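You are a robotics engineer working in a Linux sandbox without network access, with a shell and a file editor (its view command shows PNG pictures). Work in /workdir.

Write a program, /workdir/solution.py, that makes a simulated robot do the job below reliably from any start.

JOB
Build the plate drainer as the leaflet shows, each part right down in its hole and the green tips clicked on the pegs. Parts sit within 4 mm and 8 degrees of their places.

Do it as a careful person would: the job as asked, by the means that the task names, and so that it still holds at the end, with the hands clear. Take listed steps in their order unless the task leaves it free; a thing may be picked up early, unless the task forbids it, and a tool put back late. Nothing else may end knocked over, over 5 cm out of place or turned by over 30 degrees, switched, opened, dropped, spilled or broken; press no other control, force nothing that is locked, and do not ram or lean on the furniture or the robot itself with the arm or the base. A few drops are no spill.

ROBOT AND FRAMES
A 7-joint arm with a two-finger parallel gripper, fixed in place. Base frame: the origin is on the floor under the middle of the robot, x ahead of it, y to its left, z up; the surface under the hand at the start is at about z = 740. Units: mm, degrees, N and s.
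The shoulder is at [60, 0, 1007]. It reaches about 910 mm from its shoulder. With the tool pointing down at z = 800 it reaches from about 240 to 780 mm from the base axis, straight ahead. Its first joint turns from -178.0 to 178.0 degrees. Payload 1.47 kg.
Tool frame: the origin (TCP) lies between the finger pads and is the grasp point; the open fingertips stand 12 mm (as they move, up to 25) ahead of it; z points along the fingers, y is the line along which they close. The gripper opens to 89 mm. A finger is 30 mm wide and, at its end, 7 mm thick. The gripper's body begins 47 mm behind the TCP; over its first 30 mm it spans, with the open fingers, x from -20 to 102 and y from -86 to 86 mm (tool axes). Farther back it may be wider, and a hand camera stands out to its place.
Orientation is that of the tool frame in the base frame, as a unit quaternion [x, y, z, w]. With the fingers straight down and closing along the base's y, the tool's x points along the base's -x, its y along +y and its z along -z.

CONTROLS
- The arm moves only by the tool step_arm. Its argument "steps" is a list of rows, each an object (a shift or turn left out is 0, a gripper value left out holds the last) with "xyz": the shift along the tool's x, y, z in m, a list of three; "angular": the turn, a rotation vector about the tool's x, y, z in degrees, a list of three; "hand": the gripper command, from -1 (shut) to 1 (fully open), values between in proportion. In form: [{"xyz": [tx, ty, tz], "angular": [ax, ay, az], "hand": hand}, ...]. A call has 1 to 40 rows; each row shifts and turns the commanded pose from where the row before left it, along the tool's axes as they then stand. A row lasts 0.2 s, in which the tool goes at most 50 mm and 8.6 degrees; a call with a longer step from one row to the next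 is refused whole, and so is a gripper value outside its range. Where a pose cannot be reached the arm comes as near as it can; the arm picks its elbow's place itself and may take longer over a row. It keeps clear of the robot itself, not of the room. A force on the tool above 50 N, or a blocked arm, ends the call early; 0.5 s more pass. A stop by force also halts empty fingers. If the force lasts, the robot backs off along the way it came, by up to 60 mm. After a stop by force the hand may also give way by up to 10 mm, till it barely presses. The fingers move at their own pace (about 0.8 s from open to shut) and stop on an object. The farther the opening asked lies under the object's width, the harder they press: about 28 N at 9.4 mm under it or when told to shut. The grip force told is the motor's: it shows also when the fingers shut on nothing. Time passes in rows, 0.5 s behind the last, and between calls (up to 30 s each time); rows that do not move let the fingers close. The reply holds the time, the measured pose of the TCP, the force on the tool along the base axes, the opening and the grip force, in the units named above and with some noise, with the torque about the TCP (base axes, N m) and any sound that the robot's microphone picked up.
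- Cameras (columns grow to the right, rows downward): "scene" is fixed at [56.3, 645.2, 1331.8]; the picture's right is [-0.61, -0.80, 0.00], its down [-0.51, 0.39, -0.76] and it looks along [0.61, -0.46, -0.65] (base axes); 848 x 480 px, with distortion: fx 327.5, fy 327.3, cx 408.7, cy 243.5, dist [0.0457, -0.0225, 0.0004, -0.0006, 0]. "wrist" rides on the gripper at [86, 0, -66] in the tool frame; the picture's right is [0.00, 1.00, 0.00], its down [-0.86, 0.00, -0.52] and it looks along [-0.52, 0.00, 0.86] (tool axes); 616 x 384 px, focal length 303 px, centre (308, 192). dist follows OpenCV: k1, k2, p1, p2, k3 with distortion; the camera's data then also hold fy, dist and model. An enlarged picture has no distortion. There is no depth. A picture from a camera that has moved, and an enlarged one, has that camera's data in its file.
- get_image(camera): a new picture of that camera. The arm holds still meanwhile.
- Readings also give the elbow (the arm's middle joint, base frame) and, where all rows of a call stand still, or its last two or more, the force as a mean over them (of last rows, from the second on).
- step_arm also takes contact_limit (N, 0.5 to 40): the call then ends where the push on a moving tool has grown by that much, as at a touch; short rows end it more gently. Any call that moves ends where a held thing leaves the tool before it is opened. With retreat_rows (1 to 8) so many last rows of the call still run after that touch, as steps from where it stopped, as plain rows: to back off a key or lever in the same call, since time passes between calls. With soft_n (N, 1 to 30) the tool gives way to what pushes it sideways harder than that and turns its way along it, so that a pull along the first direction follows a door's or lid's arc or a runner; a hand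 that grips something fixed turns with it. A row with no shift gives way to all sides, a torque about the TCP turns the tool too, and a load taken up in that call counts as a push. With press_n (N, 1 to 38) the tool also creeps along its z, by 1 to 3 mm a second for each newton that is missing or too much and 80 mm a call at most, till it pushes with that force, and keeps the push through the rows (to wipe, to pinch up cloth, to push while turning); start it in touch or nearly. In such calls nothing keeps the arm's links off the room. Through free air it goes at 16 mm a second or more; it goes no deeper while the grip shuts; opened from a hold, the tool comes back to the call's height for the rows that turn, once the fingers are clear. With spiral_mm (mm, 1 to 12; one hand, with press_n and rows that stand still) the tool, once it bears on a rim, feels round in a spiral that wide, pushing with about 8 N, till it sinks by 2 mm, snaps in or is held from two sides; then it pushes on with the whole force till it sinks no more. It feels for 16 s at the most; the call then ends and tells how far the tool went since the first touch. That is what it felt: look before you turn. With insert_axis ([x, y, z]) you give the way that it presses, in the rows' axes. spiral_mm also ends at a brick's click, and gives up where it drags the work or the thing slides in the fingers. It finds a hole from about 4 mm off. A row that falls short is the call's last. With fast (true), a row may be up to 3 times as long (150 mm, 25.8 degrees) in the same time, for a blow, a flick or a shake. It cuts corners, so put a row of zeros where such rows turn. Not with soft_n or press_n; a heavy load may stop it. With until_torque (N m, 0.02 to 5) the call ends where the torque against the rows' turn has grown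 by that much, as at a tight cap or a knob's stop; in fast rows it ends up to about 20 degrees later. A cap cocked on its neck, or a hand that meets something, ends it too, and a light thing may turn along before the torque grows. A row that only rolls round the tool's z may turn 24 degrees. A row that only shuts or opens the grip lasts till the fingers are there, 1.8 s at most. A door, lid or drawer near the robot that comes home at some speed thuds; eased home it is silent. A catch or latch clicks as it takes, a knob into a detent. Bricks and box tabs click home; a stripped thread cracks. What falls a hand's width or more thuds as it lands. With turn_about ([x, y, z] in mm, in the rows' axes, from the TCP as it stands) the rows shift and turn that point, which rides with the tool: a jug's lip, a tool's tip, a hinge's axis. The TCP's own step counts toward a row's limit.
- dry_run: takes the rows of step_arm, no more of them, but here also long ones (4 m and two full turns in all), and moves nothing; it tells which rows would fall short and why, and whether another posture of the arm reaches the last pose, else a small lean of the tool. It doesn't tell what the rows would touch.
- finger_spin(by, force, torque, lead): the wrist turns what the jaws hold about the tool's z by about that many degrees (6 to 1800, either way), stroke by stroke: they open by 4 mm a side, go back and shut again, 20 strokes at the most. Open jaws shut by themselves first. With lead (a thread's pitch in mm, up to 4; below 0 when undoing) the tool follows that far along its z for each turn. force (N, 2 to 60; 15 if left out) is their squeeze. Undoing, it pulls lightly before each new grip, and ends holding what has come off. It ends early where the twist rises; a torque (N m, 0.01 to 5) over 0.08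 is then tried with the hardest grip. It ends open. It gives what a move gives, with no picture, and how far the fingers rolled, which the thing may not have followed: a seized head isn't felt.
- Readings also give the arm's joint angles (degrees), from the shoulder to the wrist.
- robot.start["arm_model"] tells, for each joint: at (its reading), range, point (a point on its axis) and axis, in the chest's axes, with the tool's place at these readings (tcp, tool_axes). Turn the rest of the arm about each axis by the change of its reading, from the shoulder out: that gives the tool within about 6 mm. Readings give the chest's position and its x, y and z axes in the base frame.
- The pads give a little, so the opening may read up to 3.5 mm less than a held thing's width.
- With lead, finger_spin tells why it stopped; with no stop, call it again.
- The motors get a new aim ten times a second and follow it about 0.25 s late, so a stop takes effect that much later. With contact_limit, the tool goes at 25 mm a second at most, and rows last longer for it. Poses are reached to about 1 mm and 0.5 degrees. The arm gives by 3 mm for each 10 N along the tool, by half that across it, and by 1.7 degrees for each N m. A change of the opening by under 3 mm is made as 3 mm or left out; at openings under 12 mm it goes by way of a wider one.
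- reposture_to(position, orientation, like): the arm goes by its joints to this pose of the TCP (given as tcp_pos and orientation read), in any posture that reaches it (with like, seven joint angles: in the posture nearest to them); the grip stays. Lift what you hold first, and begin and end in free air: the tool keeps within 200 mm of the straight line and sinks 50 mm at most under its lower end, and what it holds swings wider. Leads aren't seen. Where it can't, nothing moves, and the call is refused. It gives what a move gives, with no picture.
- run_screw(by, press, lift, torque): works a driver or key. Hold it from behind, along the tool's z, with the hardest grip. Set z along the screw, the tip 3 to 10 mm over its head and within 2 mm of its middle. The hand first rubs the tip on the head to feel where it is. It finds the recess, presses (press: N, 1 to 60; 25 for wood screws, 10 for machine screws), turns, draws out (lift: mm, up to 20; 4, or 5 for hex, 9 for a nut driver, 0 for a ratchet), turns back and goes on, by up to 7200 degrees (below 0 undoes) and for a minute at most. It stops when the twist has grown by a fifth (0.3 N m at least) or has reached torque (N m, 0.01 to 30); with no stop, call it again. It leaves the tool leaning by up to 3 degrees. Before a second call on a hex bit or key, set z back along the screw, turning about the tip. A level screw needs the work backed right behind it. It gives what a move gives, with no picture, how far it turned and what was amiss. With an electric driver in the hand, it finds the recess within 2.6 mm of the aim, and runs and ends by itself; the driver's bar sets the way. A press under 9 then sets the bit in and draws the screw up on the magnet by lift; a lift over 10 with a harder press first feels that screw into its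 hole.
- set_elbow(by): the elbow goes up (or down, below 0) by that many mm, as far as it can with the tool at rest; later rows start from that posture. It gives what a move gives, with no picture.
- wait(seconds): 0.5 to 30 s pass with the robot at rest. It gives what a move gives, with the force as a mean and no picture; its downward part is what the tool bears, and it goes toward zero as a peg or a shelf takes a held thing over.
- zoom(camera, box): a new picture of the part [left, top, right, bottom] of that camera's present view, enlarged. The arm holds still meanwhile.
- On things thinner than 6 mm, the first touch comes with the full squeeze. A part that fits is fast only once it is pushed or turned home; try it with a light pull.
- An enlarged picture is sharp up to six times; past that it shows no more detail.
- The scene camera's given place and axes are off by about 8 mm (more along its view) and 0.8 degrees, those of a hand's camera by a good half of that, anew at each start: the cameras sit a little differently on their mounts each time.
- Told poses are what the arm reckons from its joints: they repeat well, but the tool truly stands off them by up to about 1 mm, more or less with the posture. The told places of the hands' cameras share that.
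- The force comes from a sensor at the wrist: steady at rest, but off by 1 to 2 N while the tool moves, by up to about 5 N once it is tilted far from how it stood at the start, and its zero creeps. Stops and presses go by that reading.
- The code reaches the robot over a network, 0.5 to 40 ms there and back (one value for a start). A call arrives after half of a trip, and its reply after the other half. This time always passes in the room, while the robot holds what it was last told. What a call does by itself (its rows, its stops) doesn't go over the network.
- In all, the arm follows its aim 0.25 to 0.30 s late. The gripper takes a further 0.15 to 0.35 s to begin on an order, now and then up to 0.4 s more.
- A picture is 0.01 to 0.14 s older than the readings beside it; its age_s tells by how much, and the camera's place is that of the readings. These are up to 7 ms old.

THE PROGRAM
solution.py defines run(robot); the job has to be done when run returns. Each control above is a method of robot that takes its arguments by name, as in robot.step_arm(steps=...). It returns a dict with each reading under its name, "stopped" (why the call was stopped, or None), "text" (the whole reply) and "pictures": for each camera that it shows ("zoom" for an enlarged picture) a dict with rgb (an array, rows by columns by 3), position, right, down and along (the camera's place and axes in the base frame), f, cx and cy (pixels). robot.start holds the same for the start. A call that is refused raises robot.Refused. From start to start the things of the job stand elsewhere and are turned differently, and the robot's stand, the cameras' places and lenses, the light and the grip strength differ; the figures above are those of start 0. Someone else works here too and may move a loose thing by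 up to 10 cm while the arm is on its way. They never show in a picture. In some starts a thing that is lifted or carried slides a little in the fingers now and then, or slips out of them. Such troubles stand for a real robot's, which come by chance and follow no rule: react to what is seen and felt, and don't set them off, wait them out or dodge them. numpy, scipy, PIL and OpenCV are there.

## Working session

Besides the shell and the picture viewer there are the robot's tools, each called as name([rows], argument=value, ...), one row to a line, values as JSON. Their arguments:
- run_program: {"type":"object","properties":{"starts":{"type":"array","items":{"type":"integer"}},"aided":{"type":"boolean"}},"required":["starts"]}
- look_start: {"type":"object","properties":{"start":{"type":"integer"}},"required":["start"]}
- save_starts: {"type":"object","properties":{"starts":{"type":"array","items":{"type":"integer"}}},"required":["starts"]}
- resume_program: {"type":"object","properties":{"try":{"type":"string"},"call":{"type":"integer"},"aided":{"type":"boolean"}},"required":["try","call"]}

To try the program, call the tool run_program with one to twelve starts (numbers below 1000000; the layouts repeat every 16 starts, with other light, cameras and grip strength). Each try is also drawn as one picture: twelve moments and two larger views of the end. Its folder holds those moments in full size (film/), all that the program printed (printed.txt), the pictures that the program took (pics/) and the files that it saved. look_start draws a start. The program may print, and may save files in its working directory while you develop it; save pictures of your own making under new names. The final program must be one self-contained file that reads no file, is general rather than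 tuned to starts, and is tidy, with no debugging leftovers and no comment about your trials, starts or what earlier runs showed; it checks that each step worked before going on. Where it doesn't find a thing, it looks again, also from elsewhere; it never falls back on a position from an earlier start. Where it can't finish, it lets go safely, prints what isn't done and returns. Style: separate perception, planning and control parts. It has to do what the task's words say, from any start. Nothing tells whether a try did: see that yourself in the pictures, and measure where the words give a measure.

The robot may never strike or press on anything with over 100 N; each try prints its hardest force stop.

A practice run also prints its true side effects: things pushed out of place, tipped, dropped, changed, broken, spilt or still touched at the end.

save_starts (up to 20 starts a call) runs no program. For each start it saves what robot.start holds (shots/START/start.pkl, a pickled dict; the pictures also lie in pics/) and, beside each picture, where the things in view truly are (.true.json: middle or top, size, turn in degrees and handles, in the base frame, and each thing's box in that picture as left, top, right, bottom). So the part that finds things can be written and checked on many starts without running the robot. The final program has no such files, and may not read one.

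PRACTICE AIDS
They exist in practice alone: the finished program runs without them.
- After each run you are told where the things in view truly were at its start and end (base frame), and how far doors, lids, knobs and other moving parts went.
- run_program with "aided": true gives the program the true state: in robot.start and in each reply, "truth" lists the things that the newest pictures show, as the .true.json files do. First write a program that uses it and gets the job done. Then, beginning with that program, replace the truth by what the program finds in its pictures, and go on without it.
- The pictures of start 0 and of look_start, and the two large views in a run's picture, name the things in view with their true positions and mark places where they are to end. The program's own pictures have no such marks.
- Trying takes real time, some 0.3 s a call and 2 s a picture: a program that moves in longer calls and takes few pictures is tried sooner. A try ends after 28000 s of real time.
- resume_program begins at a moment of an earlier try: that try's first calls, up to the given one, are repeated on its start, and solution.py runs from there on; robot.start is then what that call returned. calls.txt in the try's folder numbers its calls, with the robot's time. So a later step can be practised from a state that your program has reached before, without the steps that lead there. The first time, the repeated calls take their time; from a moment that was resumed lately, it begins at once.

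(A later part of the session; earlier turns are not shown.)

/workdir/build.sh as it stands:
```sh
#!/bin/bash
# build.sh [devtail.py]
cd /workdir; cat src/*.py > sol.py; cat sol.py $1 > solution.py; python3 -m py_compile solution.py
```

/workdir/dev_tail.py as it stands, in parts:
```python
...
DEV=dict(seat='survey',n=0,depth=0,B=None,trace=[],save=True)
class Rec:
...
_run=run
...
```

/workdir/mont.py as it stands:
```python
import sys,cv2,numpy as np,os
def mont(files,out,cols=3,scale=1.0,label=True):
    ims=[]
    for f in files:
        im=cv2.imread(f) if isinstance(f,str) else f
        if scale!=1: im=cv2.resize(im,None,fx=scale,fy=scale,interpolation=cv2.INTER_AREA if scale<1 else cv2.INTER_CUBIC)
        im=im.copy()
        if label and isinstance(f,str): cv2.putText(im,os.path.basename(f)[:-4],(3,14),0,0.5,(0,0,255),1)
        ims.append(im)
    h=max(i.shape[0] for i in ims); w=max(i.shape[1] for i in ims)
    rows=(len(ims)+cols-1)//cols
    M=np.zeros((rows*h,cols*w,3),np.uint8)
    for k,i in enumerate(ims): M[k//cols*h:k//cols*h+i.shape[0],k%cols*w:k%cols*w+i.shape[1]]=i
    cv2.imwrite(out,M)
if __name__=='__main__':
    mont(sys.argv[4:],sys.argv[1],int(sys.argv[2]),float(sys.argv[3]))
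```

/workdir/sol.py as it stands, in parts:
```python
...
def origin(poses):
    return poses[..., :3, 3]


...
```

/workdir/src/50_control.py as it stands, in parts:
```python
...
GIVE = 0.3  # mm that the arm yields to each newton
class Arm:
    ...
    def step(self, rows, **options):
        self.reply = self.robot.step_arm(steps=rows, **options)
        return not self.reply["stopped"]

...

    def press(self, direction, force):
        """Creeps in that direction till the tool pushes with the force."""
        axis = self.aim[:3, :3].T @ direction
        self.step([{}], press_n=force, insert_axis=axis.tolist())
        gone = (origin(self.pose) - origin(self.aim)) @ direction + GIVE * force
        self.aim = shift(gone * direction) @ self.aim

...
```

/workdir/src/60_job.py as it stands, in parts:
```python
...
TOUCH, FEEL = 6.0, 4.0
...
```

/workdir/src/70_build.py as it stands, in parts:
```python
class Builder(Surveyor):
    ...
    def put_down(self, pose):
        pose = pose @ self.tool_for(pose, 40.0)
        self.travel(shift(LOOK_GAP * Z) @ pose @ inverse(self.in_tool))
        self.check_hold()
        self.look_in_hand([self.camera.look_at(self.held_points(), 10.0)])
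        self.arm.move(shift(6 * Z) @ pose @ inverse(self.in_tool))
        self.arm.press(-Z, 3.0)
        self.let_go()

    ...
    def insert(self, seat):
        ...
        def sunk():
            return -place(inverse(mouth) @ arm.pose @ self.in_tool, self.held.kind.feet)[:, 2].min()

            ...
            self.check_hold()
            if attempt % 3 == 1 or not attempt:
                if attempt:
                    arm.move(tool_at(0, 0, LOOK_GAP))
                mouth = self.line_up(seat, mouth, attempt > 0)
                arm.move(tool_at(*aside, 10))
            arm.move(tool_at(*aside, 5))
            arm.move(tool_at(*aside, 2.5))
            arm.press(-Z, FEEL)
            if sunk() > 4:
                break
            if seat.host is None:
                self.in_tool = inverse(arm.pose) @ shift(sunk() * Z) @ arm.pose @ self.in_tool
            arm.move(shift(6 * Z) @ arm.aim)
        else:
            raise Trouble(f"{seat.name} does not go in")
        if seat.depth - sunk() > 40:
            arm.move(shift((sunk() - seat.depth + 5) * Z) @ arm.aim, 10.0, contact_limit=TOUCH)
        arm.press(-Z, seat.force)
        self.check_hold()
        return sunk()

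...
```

run_program(starts=[7])

```text
start 7: the program ran to its end; ended at 134 s after 112 calls; force stops 0; side effects: drainer peg0 is still touched; picture: runs/009_start7/film.png
truly, at the start (base frame, mm): tall plate hoop middle [22.0, 741.0, 804.0], turned -45.0 degrees; tall plate hoop middle [69.0, 695.0, 804.0], turned -45.0 degrees; tall plate hoop middle [92.0, 671.0, 804.0], turned -45.0 degrees; tall plate hoop middle [139.0, 625.0, 804.0], turned -45.0 degrees; low saucer hoop middle [48.0, 716.0, 788.0], turned -45.0 degrees; low saucer hoop middle [118.0, 646.0, 788.0], turned -45.0 degrees; low saucer hoop middle [165.0, 599.0, 788.0], turned -45.0 degrees; glass peg middle [442.0, 258.0, 807.0], turned -45.0 degrees; glass peg middle [482.0, 218.0, 807.0], turned -45.0 degrees; glass peg middle [521.0, 179.0, 807.0], turned -45.0 degrees; glass peg middle [561.0, 139.0, 807.0], turned -45.0 degrees; cutlery pot middle [514.0, 302.0, 797.0], turned -38.0 degrees; pot drain insert middle [625.0, 304.0, 809.0], turned 119.0 degrees; peg tip middle [312.0, 257.0, 761.0], turned 86.0 degrees; peg tip middle [425.0, 210.0, 761.0], turned -124.0 degrees; peg tip middle [507.0, 135.0, 761.0], turned -102.0 degrees
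truly, at the end (base frame, mm): tall plate hoop middle [22.0, 741.0, 804.0], turned -45.0 degrees; tall plate hoop middle [69.0, 695.0, 804.0], turned -45.0 degrees; tall plate hoop middle [92.0, 671.0, 804.0], turned -45.0 degrees; tall plate hoop middle [139.0, 625.0, 804.0], turned -45.0 degrees; low saucer hoop middle [48.0, 716.0, 788.0], turned -45.0 degrees; low saucer hoop middle [118.0, 646.0, 788.0], turned -45.0 degrees; low saucer hoop middle [165.0, 599.0, 788.0], turned -45.0 degrees; glass peg middle [282.0, 590.0, 853.0], turned -17.0 degrees; glass peg middle [482.0, 218.0, 807.0], turned -45.0 degrees; glass peg middle [521.0, 179.0, 807.0], turned -45.0 degrees; glass peg middle [561.0, 139.0, 807.0], turned -45.0 degrees; cutlery pot middle [514.0, 302.0, 797.0], turned -38.0 degrees; pot drain insert middle [625.0, 304.0, 809.0], turned 119.0 degrees; peg tip middle [312.0, 257.0, 761.0], turned 86.0 degrees; peg tip middle [425.0, 210.0, 761.0], turned -124.0 degrees; peg tip middle [507.0, 135.0, 761.0], turned -102.0 degrees
', -96, -358, -15, 1)]
== peg 1 t 61.7 # 31
  plan 0.0 lean 0 twist 103 grasp 0 stop None cpu 0.2
  confirm q 0.94 moved [-0.03 -0.21 -0.05] tilt 0.0
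  inhand q 0.95 foot [0.96 0.08 0.24] rot [-0.18  0.78  0.  ] w 9.9
  mouth q 0.88 [ 0.69 -0.04 -0.14] tilt 0.0
  press 4 #47 from [[0.4, -0.7, 3.3]] to [[0.4, -1.0, 0.8]] F [0.3, -0.2, 0.1] dt 0.8
  inhand q 0.97 foot [-0.18 -0.22 -0.02] rot [0.02 0.52 0.01] w 9.9
  mouth q 0.89 [ 0.33 -0.1  -0.02] tilt 0.0
  press 4 #55 from [[0.5, -0.4, 2.5]] to [[0.1, 0.7, 1.3]] F [0.2, 0.1, 0.3] dt 0.7
  press 4 #59 from [[-0.0, 0.4, 3.2]] to [[0.3, -0.5, 1.0]] F [-0.1, 0.0, 0.1] dt 0.7
  press 4 #63 from [[-0.3, 0.2, 2.2]] to [[-0.2, 0.1, 0.7]] F [0.0, 0.1, 0.1] dt 0.7
  inhand q 0.95 foot [-1.18 -0.4  -0.06] rot [0.08 1.28 0.05] w 9.9
  mouth q 0.89 [ 0.55 -0.05 -0.22] tilt 0.0
  press 4 #71 from [[0.7, 0.9, 2.5]] to [[0.7, 0.8, 1.4]] F [-0.1, 0.1, 0.3] dt 0.7
  press 4 #75 from [[0.1, 0.4, 3.0]] to [[0.1, 0.7, 1.9]] F [0.1, -0.2, 0.0] dt 0.7
  press 4 #79 from [[-0.5, -1.0, 2.7]] to [[-0.4, -1.0, 0.9]] F [0.1, -0.2, 0.1] dt 0.8
  inhand q 0.89 foot [-2.14  0.36 -0.07] rot [-0.16 -1.99 -0.  ] w 9.9
  mouth q 0.92 [ 0.34 -0.05 -0.13] tilt 0.0
  press 4 #87 from [[1.8, -0.3, 2.6]] to [[1.7, -0.1, 0.3]] F [0.0, 0.0, 0.2] dt 0.7
  press 4 #91 from [[1.3, 1.8, 2.2]] to [[1.2, 1.8, 1.2]] F [-0.1, 0.2, 0.2] dt 0.8
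  press 4 #95 from [[-0.6, 0.3, 3.3]] to [[-0.6, 1.6, 1.3]] F [0.1, 0.0, -0.1] dt 0.8
  inhand q 0.81 foot [-1.77 -0.05 -0.05] rot [ 0.08 -0.66 -0.04] w 9.9
  mouth q 0.90 [ 0.42 -0.02 -0.08] tilt 0.0
  press 4 #103 from [[-1.4, -0.4, 3.2]] to [[-1.5, -0.4, 0.5]] F [0.1, -0.2, -0.1] dt 0.8
  press 4 #107 from [[-0.1, -0.9, 2.0]] to [[-0.3, -0.7, 0.8]] F [0.1, -0.1, -0.1] dt 0.8
  press 4 #111 from [[0.6, -0.6, 3.4]] to [[1.0, -1.6, 1.0]] F [-0.2, -0.2, 0.3] dt 0.8
   ! fill Trouble('peg 1 does not go in')
Traceback (most recent call last):
  File "solution.py", line 1637, in run
    try: _run(Rec(robot))
         ~~~~^^^^^^^^^^^^
  File "solution.py", line 1553, in run
    Builder(robot).build()
    ~~~~~~~~~~~~~~~~~~~~^^
  File "solution.py", line 1548, in build
    self.fill(seat)
    ~~~~~~~~~^^^^^^
  File "solution.py", line 1587, in g
    try: r=f(s,*a,**k)
           ~^^^^^^^^^^
  File "solution.py", line 1537, in fill
    self.insert(seat)
    ~~~~~~~~~~~^^^^^^
  File "solution.py", line 1518, in insert
    raise Trouble(f"{seat.name} does not go in")
<run_path>.Trouble: peg 1 does not go in
cpu 20 calls 112
```

```bash
cd /workdir && python3 - <<'EOF'
p='src/50_control.py'; s=open(p).read()
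s=s.replace('''    def press(self, direction, force):
        """Creeps in that direction till the tool pushes with the force."""
        axis = self.aim[:3, :3].T @ direction
        self.step([{}], press_n=force, insert_axis=axis.tolist())
        gone = (origin(self.pose) - origin(self.aim)) @ direction + GIVE * force
''','''    def press(self, direction, force, way):
        """Creeps in that direction, for as long as that way takes, till the tool pushes with the force."""
        axis = self.aim[:3, :3].T @ direction
        self.step([{}] * min(40, 4 + int(way / 2.5)), press_n=force, insert_axis=axis.tolist())
        push = max(0.0, -np.dot(self.reply["wrist_force"], direction))
        gone = (origin(self.pose) - origin(self.aim)) @ direction + GIVE * push
''')
open(p,'w').write(s)
p='src/70_build.py'; s=open(p).read()
s=s.replace("self.arm.press(-Z, 3.0)","self.arm.press(-Z, 3.0, 10.0)").replace("arm.press(-Z, FEEL)","arm.press(-Z, FEEL, 8.0)").replace("arm.press(-Z, seat.force)","arm.press(-Z, seat.force, seat.depth - sunk() + 5)")
open(p,'w').write(s)
p='dev_tail.py'; s=open(p).read()
s=s.replace('''    try: _run(Rec(robot))
    except Exception: traceback.print_exc()
''','''    import sys,io
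    out=sys.stdout; sys.stdout=buf=io.StringIO()
    try: _run(Rec(robot))
    except Exception: print(traceback.format_exc()[-700:])
    sys.stdout=out; open('log.txt','w').write(buf.getvalue())
    print(*[l[:150] for l in buf.getvalue().split('\\n') if not l.startswith(('  ','==','board','['))][-6:],DEV['seat'])
''')
open(p,'w').write(s)
EOF
./build.sh dev_tail.py
```

```text
(no output)
```

run_program(starts=[7])

```text
start 7: the program ran to its end; ended at 256 s after 181 calls; force stops 0; side effects: drainer tip0 is still touched; picture: runs/010_start7/film.png
truly, at the start (base frame, mm): tall plate hoop middle [22.0, 741.0, 804.0], turned -45.0 degrees; tall plate hoop middle [69.0, 695.0, 804.0], turned -45.0 degrees; tall plate hoop middle [92.0, 671.0, 804.0], turned -45.0 degrees; tall plate hoop middle [139.0, 625.0, 804.0], turned -45.0 degrees; low saucer hoop middle [48.0, 716.0, 788.0], turned -45.0 degrees; low saucer hoop middle [118.0, 646.0, 788.0], turned -45.0 degrees; low saucer hoop middle [165.0, 599.0, 788.0], turned -45.0 degrees; glass peg middle [442.0, 258.0, 807.0], turned -45.0 degrees; glass peg middle [482.0, 218.0, 807.0], turned -45.0 degrees; glass peg middle [521.0, 179.0, 807.0], turned -45.0 degrees; glass peg middle [561.0, 139.0, 807.0], turned -45.0 degrees; cutlery pot middle [514.0, 302.0, 797.0], turned -38.0 degrees; pot drain insert middle [625.0, 304.0, 809.0], turned 119.0 degrees; peg tip middle [312.0, 257.0, 761.0], turned 86.0 degrees; peg tip middle [425.0, 210.0, 761.0], turned -124.0 degrees; peg tip middle [507.0, 135.0, 761.0], turned -102.0 degrees
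truly, at the end (base frame, mm): tall plate hoop middle [20.0, 744.0, 804.0], turned -45.0 degrees; tall plate hoop middle [67.0, 697.0, 804.0], turned -45.0 degrees; tall plate hoop middle [90.0, 674.0, 804.0], turned -45.0 degrees; tall plate hoop middle [137.0, 627.0, 804.0], turned -45.0 degrees; low saucer hoop middle [48.0, 716.0, 788.0], turned -45.0 degrees; low saucer hoop middle [118.0, 646.0, 788.0], turned -45.0 degrees; glass peg middle [286.0, 589.0, 816.0], turned 162.0 degrees; glass peg middle [342.0, 532.0, 815.0], turned 91.0 degrees; glass peg middle [399.0, 476.0, 815.0], turned -18.0 degrees; glass peg middle [455.0, 420.0, 815.0], turned 163.0 degrees; cutlery pot middle [514.0, 302.0, 797.0], turned -38.0 degrees; pot drain insert middle [625.0, 304.0, 809.0], turned 119.0 degrees; peg tip middle [287.0, 589.0, 884.0], turned 148.0 degrees; peg tip middle [425.0, 210.0, 761.0], turned -124.0 degrees; peg tip middle [507.0, 135.0, 761.0], turned -102.0 degrees; peg tip middle [535.0, 86.0, 761.0], turned -167.0 degrees
Traceback (most recent call last): <run_path>.Trouble: tip 1 does not go in   tip 1
cpu 24 calls 181
```

```bash
cd /workdir && cut -c1-190 runs/010_start7/log.txt | head -120
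```

```text
board [320.76 455.74 776.72] 44.98 cam [ 0.21 -1.71 -3.2 ] [-0.13  0.41  0.04] {}
[('ins', 107, -322, 33, 0), ('pot', 27, -245, 21, 0), ('tip', -148, -133, -16, 0), ('tip', -101, -247, -15, 1), ('tip', -111, -413, -15, 0), ('tip', -96, -358, -16, 0)]
== peg 1 t 57.9 # 27
  plan 0.0 lean 0 twist -76 grasp 0 stop None cpu 0.2
  confirm q 0.93 moved [-0.1   0.06 -0.06] tilt 0.1
  inhand q 0.94 foot [ 1.16 -0.96  0.28] rot [ 0.32  0.52 -0.01] w 9.9
  mouth q 0.86 [ 0.04 -0.06 -0.17] tilt 0.0
  press 4 #43 from [[0.7, -0.4, 3.1]] to [[0.2, -0.3, -11.0]] F [0.3, -0.1, -0.2] dt 1.9
  press 8 #44 from [[0.2, -0.3, -11.0]] to [[0.9, -0.0, -18.6]] F [-0.4, -1.7, 8.2] dt 2.2
== peg 2 t 91.5 # 47
  plan 0.0 lean 0 twist 1 grasp 0 stop None cpu 0.2
  confirm q 0.97 moved [ 0.04 -0.15 -0.01] tilt 0.1
  inhand q 0.92 foot [ 2.63 -0.22  0.01] rot [ 0.02  1.4  -0.  ] w 9.6
  mouth q 0.90 [0.14 0.17 0.11] tilt 0.0
  press 4 #63 from [[-0.4, -0.7, 1.8]] to [[-0.7, -0.7, -11.4]] F [0.0, 0.0, 0.2] dt 2.0
  press 8 #64 from [[-0.7, -0.7, -11.4]] to [[0.4, -0.5, -18.8]] F [-0.7, -0.8, 7.1] dt 2.2
== peg 3 t 120.6 # 67
  plan 0.0 lean 0 twist 102 grasp 0 stop None cpu 0.3
  confirm q 0.93 moved [ 0.64 -0.42 -0.06] tilt 0.0
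  inhand q 0.95 foot [ 1.91 -0.81  0.47] rot [0.06 1.08 0.03] w 9.6
  mouth q 0.92 [-0.15 -0.11 -0.18] tilt 0.0
  press 4 #83 from [[0.1, 0.1, 2.5]] to [[0.4, 0.3, -11.0]] F [-0.1, 0.2, -0.1] dt 1.9
  press 8 #84 from [[0.4, 0.3, -11.0]] to [[1.2, 0.3, -18.8]] F [-0.6, -0.8, 7.7] dt 2.2
== peg 4 t 146.2 # 87
  plan 0.0 lean 0 twist -73 grasp 0 stop None cpu 0.3
  confirm q 0.94 moved [ 0.42 -0.17 -0.04] tilt 0.2
  inhand q 0.90 foot [ 0.5  -0.91  0.3 ] rot [0.34 0.19 0.  ] w 9.6
  mouth q 0.89 [-0.18  0.28 -0.11] tilt 0.0
  press 4 #103 from [[0.5, 0.2, 3.0]] to [[0.2, 0.2, -10.1]] F [0.3, 0.2, 0.1] dt 2.0
  press 8 #104 from [[0.2, 0.2, -10.1]] to [[0.9, 0.5, -18.8]] F [-2.1, -1.7, 9.3] dt 2.3
== tip 1 t 179.3 # 107
  plan 0.5 lean 0 twist 60 grasp 0 stop None cpu 0.4
  confirm q 0.99 moved [ 0.76 -0.69  0.24] tilt 0.8
  inhand q 0.79 foot [ 0.63 -0.18  0.04] rot [ 0.03 -1.02 -0.  ] w 16.3
  mouth q 0.97 [ 0.51 -0.65  0.02] tilt 0.3
  press 4 #120 from [[0.4, -0.1, 2.9]] to [[0.0, 0.6, -3.5]] F [0.0, -0.1, 3.7] dt 2.0
  inhand q 0.87 foot [ 0.59 -0.21 -0.17] rot [-0.05  4.71  0.03] w 18.2
  mouth q 0.95 [ 0.06 -0.08  0.03] tilt 0.3
  press 4 #127 from [[0.2, 0.1, 1.9]] to [[0.3, 0.5, -3.3]] F [-0.2, -0.1, 3.7] dt 2.0
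  press 4 #131 from [[-0.2, 0.5, 2.7]] to [[0.9, 0.4, -3.6]] F [-0.2, -0.1, 4.0] dt 2.0
  press 4 #135 from [[-0.1, -0.2, 3.2]] to [[0.5, 0.9, -3.5]] F [-0.2, 0.0, 3.6] dt 2.0
  inhand q 0.98 foot [ 0.61 -0.31 -0.01] rot [ 0.37  0.07 -0.03] w 18.2
  mouth q 0.97 [-0.2  -0.27  0.01] tilt 0.3
  press 4 #142 from [[0.8, -0.4, 1.2]] to [[1.2, 0.6, -3.7]] F [0.1, -0.2, 3.7] dt 1.9
  press 4 #146 from [[-0.6, 0.5, 2.3]] to [[0.8, 1.8, -3.5]] F [0.0, -0.1, 3.7] dt 2.0
  press 4 #150 from [[0.6, -0.4, 3.5]] to [[0.5, 0.3, -3.7]] F [-0.1, -0.1, 3.7] dt 2.0
  inhand q 0.95 foot [-0.74  0.49 -0.07] rot [-0.29  1.07 -0.  ] w 18.2
  mouth q 0.96 [0.72 0.2  0.02] tilt 0.6
  press 4 #157 from [[0.8, -0.4, 2.3]] to [[1.6, 0.2, -3.4]] F [-0.2, -0.3, 3.6] dt 1.9
  press 4 #161 from [[0.2, 1.1, 1.2]] to [[1.8, 2.0, -3.6]] F [-0.1, -0.3, 4.2] dt 1.9
  press 4 #165 from [[-0.5, 2.1, 2.9]] to [[-0.1, 1.9, -3.3]] F [-0.2, 0.0, 3.7] dt 2.0
  inhand q 0.97 foot [ 0.49 -0.49 -0.01] rot [ 0.24  0.03 -0.01] w 18.2
  mouth q 0.96 [-0.5  -0.26  0.01] tilt 0.4
  press 4 #172 from [[-0.9, 0.3, 2.3]] to [[-0.8, 0.6, -3.4]] F [-0.2, -0.1, 3.5] dt 2.0
  press 4 #176 from [[-0.5, -1.1, 3.4]] to [[-0.1, -1.0, -3.2]] F [-0.1, -0.2, 3.5] dt 1.9
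  press 4 #180 from [[0.3, -1.1, 2.5]] to [[1.0, -0.9, -3.7]] F [-0.3, 0.2, 3.0] dt 1.9
   ! fill Trouble('tip 1 does not go in')
Traceback (most recent call last):
  File "solution.py", line 1640, in run
    try: _run(Rec(robot))
         ~~~~^^^^^^^^^^^^
  File "solution.py", line 1554, in run
    Builder(robot).build()
    ~~~~~~~~~~~~~~~~~~~~^^
  File "solution.py", line 1549, in build
    self.fill(seat)
    ~~~~~~~~~^^^^^^
  File "solution.py", line 1588, in g
    try: r=f(s,*a,**k)
           ~^^^^^^^^^^
  File "solution.py", line 1538, in fill
    self.insert(seat)
    ~~~~~~~~~~~^^^^^^
  File "solution.py", line 1519, in insert
    raise Trouble(f"{seat.name} does not go in")
<run_path>.Trouble: tip 1 does not go in
```

```bash
cd /workdir && python3 - <<'EOF'
p='src/70_build.py'; s=open(p).read()
s=s.replace("if sunk() > 4:","if sunk() > 2.2:")
open(p,'w').write(s)
EOF
./build.sh dev_tail.py; python3 mont.py tmp/m.png 2 0.75 runs/010_start7/o002_peg1_seat?.jpg runs/010_start7/o009_tip1_pick0.jpg runs/010_start7/o012_tip1_seat0.jpg
```

```text
(no output)
```

run_program(starts=[7])

```text
start 7: the program ran to its end; ended at 592 s after 384 calls; force stops 0; side effects: none; picture: runs/011_start7/film.png
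truly, at the start (base frame, mm): tall plate hoop middle [22.0, 741.0, 804.0], turned -45.0 degrees; tall plate hoop middle [69.0, 695.0, 804.0], turned -45.0 degrees; tall plate hoop middle [92.0, 671.0, 804.0], turned -45.0 degrees; tall plate hoop middle [139.0, 625.0, 804.0], turned -45.0 degrees; low saucer hoop middle [48.0, 716.0, 788.0], turned -45.0 degrees; low saucer hoop middle [118.0, 646.0, 788.0], turned -45.0 degrees; low saucer hoop middle [165.0, 599.0, 788.0], turned -45.0 degrees; glass peg middle [442.0, 258.0, 807.0], turned -45.0 degrees; glass peg middle [482.0, 218.0, 807.0], turned -45.0 degrees; glass peg middle [521.0, 179.0, 807.0], turned -45.0 degrees; glass peg middle [561.0, 139.0, 807.0], turned -45.0 degrees; cutlery pot middle [514.0, 302.0, 797.0], turned -38.0 degrees; pot drain insert middle [625.0, 304.0, 809.0], turned 119.0 degrees; peg tip middle [312.0, 257.0, 761.0], turned 86.0 degrees; peg tip middle [425.0, 210.0, 761.0], turned -124.0 degrees; peg tip middle [507.0, 135.0, 761.0], turned -102.0 degrees
truly, at the end (base frame, mm): tall plate hoop middle [255.0, 467.0, 812.0], turned -45.0 degrees; tall plate hoop middle [231.0, 491.0, 812.0], turned -45.0 degrees; tall plate hoop middle [210.0, 512.0, 812.0], turned -45.0 degrees; tall plate hoop middle [189.0, 533.0, 812.0], turned -45.0 degrees; low saucer hoop middle [319.0, 403.0, 796.0], turned -45.0 degrees; low saucer hoop middle [298.0, 425.0, 796.0], turned -45.0 degrees; low saucer hoop middle [277.0, 446.0, 796.0], turned 135.0 degrees; glass peg middle [286.0, 592.0, 816.0], turned 167.0 degrees; glass peg middle [342.0, 536.0, 816.0], turned 172.0 degrees; glass peg middle [400.0, 479.0, 816.0], turned -18.0 degrees; glass peg middle [458.0, 421.0,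 816.0], turned 166.0 degrees; cutlery pot middle [376.0, 347.0, 805.0], turned -129.0 degrees; pot drain insert middle [376.0, 348.0, 821.0], turned 148.0 degrees; peg tip middle [288.0, 595.0, 872.0], turned 169.0 degrees; peg tip middle [343.0, 540.0, 872.0], turned -89.0 degrees; peg tip middle [402.0, 482.0, 872.0], turned 15.0 degrees
 insert
cpu 41 calls 384
```

```bash
cd /workdir && sed -n '/== tip 1/,$p' runs/011_start7/log.txt | cut -c1-170 | head -120
```

```text
== tip 1 t 187.6 # 107
  inspect [-147.8 -133.9  -14.8] [-0. -0.  1.]
  plan 0.4 lean 0 twist 39 grasp 0 stop None cpu 0.3
  confirm q 1.00 moved [-0.22  0.01  0.06] tilt 0.5
  inhand q 0.74 foot [ 0.39 -0.79  0.22] rot [ 0.72 -1.39 -0.03] w 16.6
  mouth q 0.96 [-0.01 -0.49  0.  ] tilt 0.3
  press 4 #124 from [[0.2, 0.2, 2.7]] to [[0.8, -0.3, -3.6]] F [-0.2, -0.2, 3.8] dt 2.0
   #125 212.8 ['heard: snap'] [288.1, 593.4, 886.9] [0.2, -0.2, 18.1] 18.9
  press 22 #125 from [[0.8, -0.3, -3.6]] to [[5.3, 1.8, -17.3]] F [0.2, -0.2, 18.1] dt 2.5
== tip 2 t 217.0 # 128
  plan 0.3 lean 1 twist 97 grasp 0 stop None cpu 0.2
  confirm q 1.00 moved [0.33 0.08 0.05] tilt 0.8
  inhand q 0.73 foot [-0.44 -0.52 -0.01] rot [ 1.07 -1.58 -0.02] w 16.3
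  mouth q 0.93 [ 0.79 -0.83  0.02] tilt 0.4
  press 4 #142 from [[0.2, -0.5, 1.8]] to [[0.5, 0.1, -2.9]] F [-0.2, -0.4, 3.6] dt 1.9
   #143 239.7 ['heard: snap'] [345.3, 536.2, 887.8] [0.0, 0.0, 19.8] 18.2
  press 22 #143 from [[0.5, 0.1, -2.9]] to [[5.9, 1.0, -15.7]] F [0.0, 0.0, 19.8] dt 2.6
== tip 3 t 243.8 # 146
  plan 0.3 lean 0 twist 13 grasp 0 stop None cpu 0.2
  confirm q 0.99 moved [-0.07 -0.27  0.12] tilt 0.7
  inhand q 0.80 foot [ 1.23 -0.69 -0.24] rot [ 0.86 -0.32 -0.05] w 16.0
  mouth q 0.96 [ 1.36 -1.35  0.02] tilt 0.9
  press 4 #161 from [[0.3, -0.2, 3.2]] to [[1.2, -0.4, -3.2]] F [0.0, 0.0, 4.1] dt 1.9
   #162 268.9 ['heard: snap'] [403.6, 478.5, 887.9] [0.2, -0.5, 19.8] 18.2
  press 22 #162 from [[1.2, -0.4, -3.2]] to [[5.5, 0.3, -14.9]] F [0.2, -0.5, 19.8] dt 2.6
== tip 4 t 273.0 # 165
  plan 0.3 lean 0 twist -57 grasp 0 stop None cpu 0.3
  confirm q 0.99 moved [-0.03  0.5   0.27] tilt 0.7
  inhand q 0.49 foot [ 0.08 -0.76  0.02] rot [ 0.72 -1.05  0.  ] w 16.6
  mouth q 0.96 [ 0.34 -0.68  0.02] tilt 0.5
  press 4 #179 from [[-0.5, 0.3, 3.0]] to [[0.4, 0.2, -3.1]] F [0.2, -0.1, 3.4] dt 2.0
   #180 300.4 ['heard: snap'] [458.2, 421.5, 887.0] [-0.3, -0.5, 18.8] 18.9
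  press 22 #180 from [[0.4, 0.2, -3.1]] to [[4.1, 0.2, -16.8]] F [-0.3, -0.5, 18.8] dt 2.5
== hoop 1 t 304.5 # 183
  plan 0.0 lean 16 twist -38 grasp 1 stop None cpu 0.2
  confirm q 0.83 moved [-2.5   1.46 -0.06] tilt 7.0
  inhand q 0.87 foot [-0.4  -0.02 -0.2 ] rot [-0.25 -0.32  0.01] w 6.1
  mouth q 0.87 [0.54 0.22 0.03] tilt 0.0
  press 4 #198 from [[-0.2, 0.2, 2.3], [-0.2, 0.1, 2.0]] to [[-0.7, -0.0, -9.5], [-0.7, -0.2, -9.8]] F [0.1, -0.2, -0.4] dt 1.9
  press 8 #199 from [[-0.7, -0.0, -9.5], [-0.7, -0.2, -9.8]] to [[0.3, 1.6, -18.3], [0.3, 1.4, -18.6]] F [-1.0, -1.0, 7.2] dt 2.4
== hoop 2 t 331.8 # 202
  plan 0.2 lean 17 twist -42 grasp 1 stop None cpu 0.2
  confirm q 0.71 moved [-5.38  2.29  0.08] tilt 5.5
  inhand q 0.86 foot [ 1.83  4.85 -1.78] rot [-2.97  0.85  0.09] w 6.1
  mouth q 0.90 [ 0.52 -0.05  0.08] tilt 0.0
  press 4 #217 from [[0.6, -0.8, 2.7], [0.6, -0.5, 3.0]] to [[0.3, -0.3, 1.4], [0.3, -0.1, 1.4]] F [0.5, 0.8, 3.0] dt 2.0
  inhand q 0.90 foot [ 0.65 -0.05 -0.35] rot [-0.46  0.4  -0.01] w 6.1
  mouth q 0.86 [0.25 0.45 0.27] tilt 0.0
  press 4 #224 from [[-0.4, -0.6, 2.6], [-0.4, -0.6, 2.2]] to [[-1.0, -0.2, -7.1], [-1.0, -0.2, -7.5]] F [0.2, 0.0, -0.1] dt 2.0
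  press 8 #225 from [[-1.0, -0.2, -7.1], [-1.0, -0.2, -7.5]] to [[-0.1, 0.0, -18.3], [-0.1, 0.1, -18.8]] F [-0.5, -0.3, 6.7] dt 2.5
== hoop 3 t 364.5 # 228
  plan 0.2 lean 16 twist -44 grasp 1 stop None cpu 0.2
  confirm q 0.62 moved [-7.2   3.34  0.12] tilt 4.8
  inhand q 0.79 foot [-3.03  3.3  -1.51] rot [-2.17 -2.53 -0.07] w 6.1
  mouth q 0.81 [0.2  0.27 0.1 ] tilt 0.0
  press 4 #243 from [[0.0, -0.2, 2.7], [0.0, -0.4, 2.6]] to [[0.0, 0.1, 2.7], [0.0, -0.1, 2.4]] F [-0.3, -0.1, 3.5] dt 2.0
  inhand q 0.86 foot [ 2.93  2.04 -1.02] rot [-1.49  1.77 -0.24] w 6.1
  mouth q 0.79 [0.36 0.33 0.31] tilt 0.0
  press 4 #250 from [[-0.4, 0.1, 3.1], [-0.4, -0.1, 2.7]] to [[-0.3, 0.5, -1.1], [-0.3, 0.3, -1.5]] F [0.2, 0.4, 3.7] dt 2.0
  press 4 #254 from [[0.9, 0.2, 2.9], [0.9, 0.2, 3.3]] to [[1.0, 0.2, 0.4], [1.0, 0.2, 0.6]] F [0.5, 0.6, 3.3] dt 2.0
  press 4 #258 from [[-0.1, -0.0, 0.9], [-0.1, 0.0, 1.1]] to [[0.9, 0.3, -0.1], [0.9, 0.4, 0.1]] F [0.2, 0.6, 3.2] dt 2.0
  inhand q 0.88 foot [ 0.86  1.83 -0.72] rot [-0.97  0.13  0.11] w 6.1
  mouth q 0.72 [0.43 0.31 0.36] tilt 0.0
  press 4 #265 from [[0.7, 0.7, 2.8], [0.7, 0.6, 2.8]] to [[-0.6, -0.1, -6.1], [-0.6, -0.2, -6.5]] F [-0.5, -0.3, 0.0] dt 2.0
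  press 8 #266 from [[-0.6, -0.1, -6.1], [-0.6, -0.2, -6.5]] to [[0.7, 1.3, -18.7], [0.7, 1.5, -18.7]] F [-2.8, -2.5, 7.3] dt 2.5
== hoop 4 t 413.3 # 269
  plan 0.2 lean 18 twist -47 grasp 1 stop None cpu 0.2
  confirm q 0.63 moved [-7.24  3.59  0.02] tilt 1.9
  inhand q 0.87 foot [ 3.08 11.42 -4.51] rot [-6.9   0.17  0.05] w 6.1
  mouth q 0.79 [ 0.28 -0.12  0.1 ] tilt 0.0
  press 4 #284 from [[0.8, 0.1, 2.5], [0.8, 0.1, 2.7]] to [[-0.1, 0.3, -7.7], [-0.1, 0.3, -7.8]] F [-0.3, -0.3, 0.0] dt 2.0
  press 8 #285 from [[-0.1, 0.3, -7.7], [-0.1, 0.3, -7.8]] to [[2.0, 0.6, -18.4], [2.0, 0.5, -18.0]] F [-1.0, -1.4, 8.5] dt 2.5
== hoop 5 t 439.3 # 288
  plan 1.0 lean 20 twist 144 grasp 1 stop None cpu 0.5
  confirm q 0.79 moved [-1.89  0.1  -0.25] tilt 1.3
  inhand q 0.91 foot [-4.3  -3.19  0.63] rot [ 2.24 -2.14  0.12] w 6.1
  mouth q 0.75 [0.1  0.13 0.23] tilt 0.0
  press 4 #303 from [[-0.4, 0.7, 2.3], [-0.4, 0.5, 2.4]] to [[-0.6, -0.2, -9.7], [-0.6, -0.3, -9.6]] F [0.1, 0.3, -0.4] dt 2.0
  press 8 #304 from [[-0.6, -0.2, -9.7], [-0.6, -0.3, -9.6]] to [[0.8, 0.5, -19.0], [0.8, 0.6, -18.9]] F [-1.5, -1.5, 7.6] dt 2.3
== hoop 6 t 475.0 # 307
  plan 0.5 lean 20 twist -40 grasp 1 stop None cpu 0.2
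  confirm q 0.86 moved [ 0.27  0.3  -0.14] tilt 0.6
  inhand q 0.88 foot [-2.21 -0.6   0.06] rot [ 0.02 -1.71  0.12] w 6.1
  mouth q 0.76 [0.2  0.14 0.23] tilt 0.0
  press 4 #322 from [[-0.2, 0.1, 2.1], [-0.2, -0.3, 1.9]] to [[-0.7, 0.3, -6.2], [-0.7, -0.1, -6.6]] F [-1.1, -0.3, -0.3] dt 1.9
  press 8 #323 from [[-0.7, 0.3, -6.2], [-0.7, -0.1, -6.6]] to [[0.6, 0.8, -19.1], [0.6, 0.2, -19.2]] F [-2.1, -1.6, 7.0] dt 2.6
== hoop 7 t 502.9 # 326
  plan 0.1 lean 20 twist -46 grasp 1 stop None cpu 0.2
  confirm q 0.85 moved [ 0.44  0.16 -0.19] tilt 1.5
  inhand q 0.88 foot [-2.98 -1.03  0.08] rot [ 0.66 -2.34  0.21] w 6.1
  mouth q 0.72 [ 0.25 -0.04  0.29] tilt 0.0
  press 4 #341 from [[0.0, -0.2, 2.8], [0.0, -0.2, 2.9]] to [[-1.1, 0.1, -8.0], [-1.1, 0.1, -8.2]] F [-0.8, -0.5, -0.2] dt 2.0
  press 8 #342 from [[-1.1, 0.1, -8.0], [-1.1, 0.1, -8.2]] to [[0.3, -0.1, -19.6], [0.3, -0.2, -19.6]] F [-2.6, -2.3, 8.9] dt 2.4
== pot t 531.1 # 345
  plan 0.0 lean 0 twist 103 grasp 0 stop None cpu 0.2
  confirm q 0.92 moved [ 0.54  0.52 -0.23] tilt 0.1
  inhand q 0.96 foot [-1.71 -1.1  -0.27] rot [0.43 0.05 0.54] w 57.6
  mouth q 0.45 [-0.04  0.03  0.04] tilt 0.0
  press 4 #360 from [[-0.3, -0.1, 2.4]] to [[-0.2, -0.0, -9.4]] F [-0.4, 0.5, -0.7] dt 1.9
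  press 8 #361 from [[-0.2, -0.0, -9.4]] to [[1.1, 0.1, -18.5]] F [-1.7, -1.4, 7.3] dt 2.4
== insert t 561.4 # 364
  plan 0.0 lean 0 twist -72 grasp 0 stop None cpu 0.3
  confirm q 0.64 moved [0.05 0.42 0.18] tilt 0.6
  inhand q 0.73 foot [ 0.95  0.31 -1.84] rot [ 0.04  0.56 -0.  ] w 15.7
  mouth q 0.49 [ 0.05 -0.19  0.02] tilt 0.3
  press 4 #378 from [[0.2, 0.5, 3.3]] to [[0.0, 0.8, -9.6]] F [-0.1, 0.1, 0.1] dt 2.0
  press 4 #380 from [[0.5, 0.5, -87.1]] to [[1.0, 0.4, -88.7]] F [-0.5, 0.1, 4.0] dt 2.0
```

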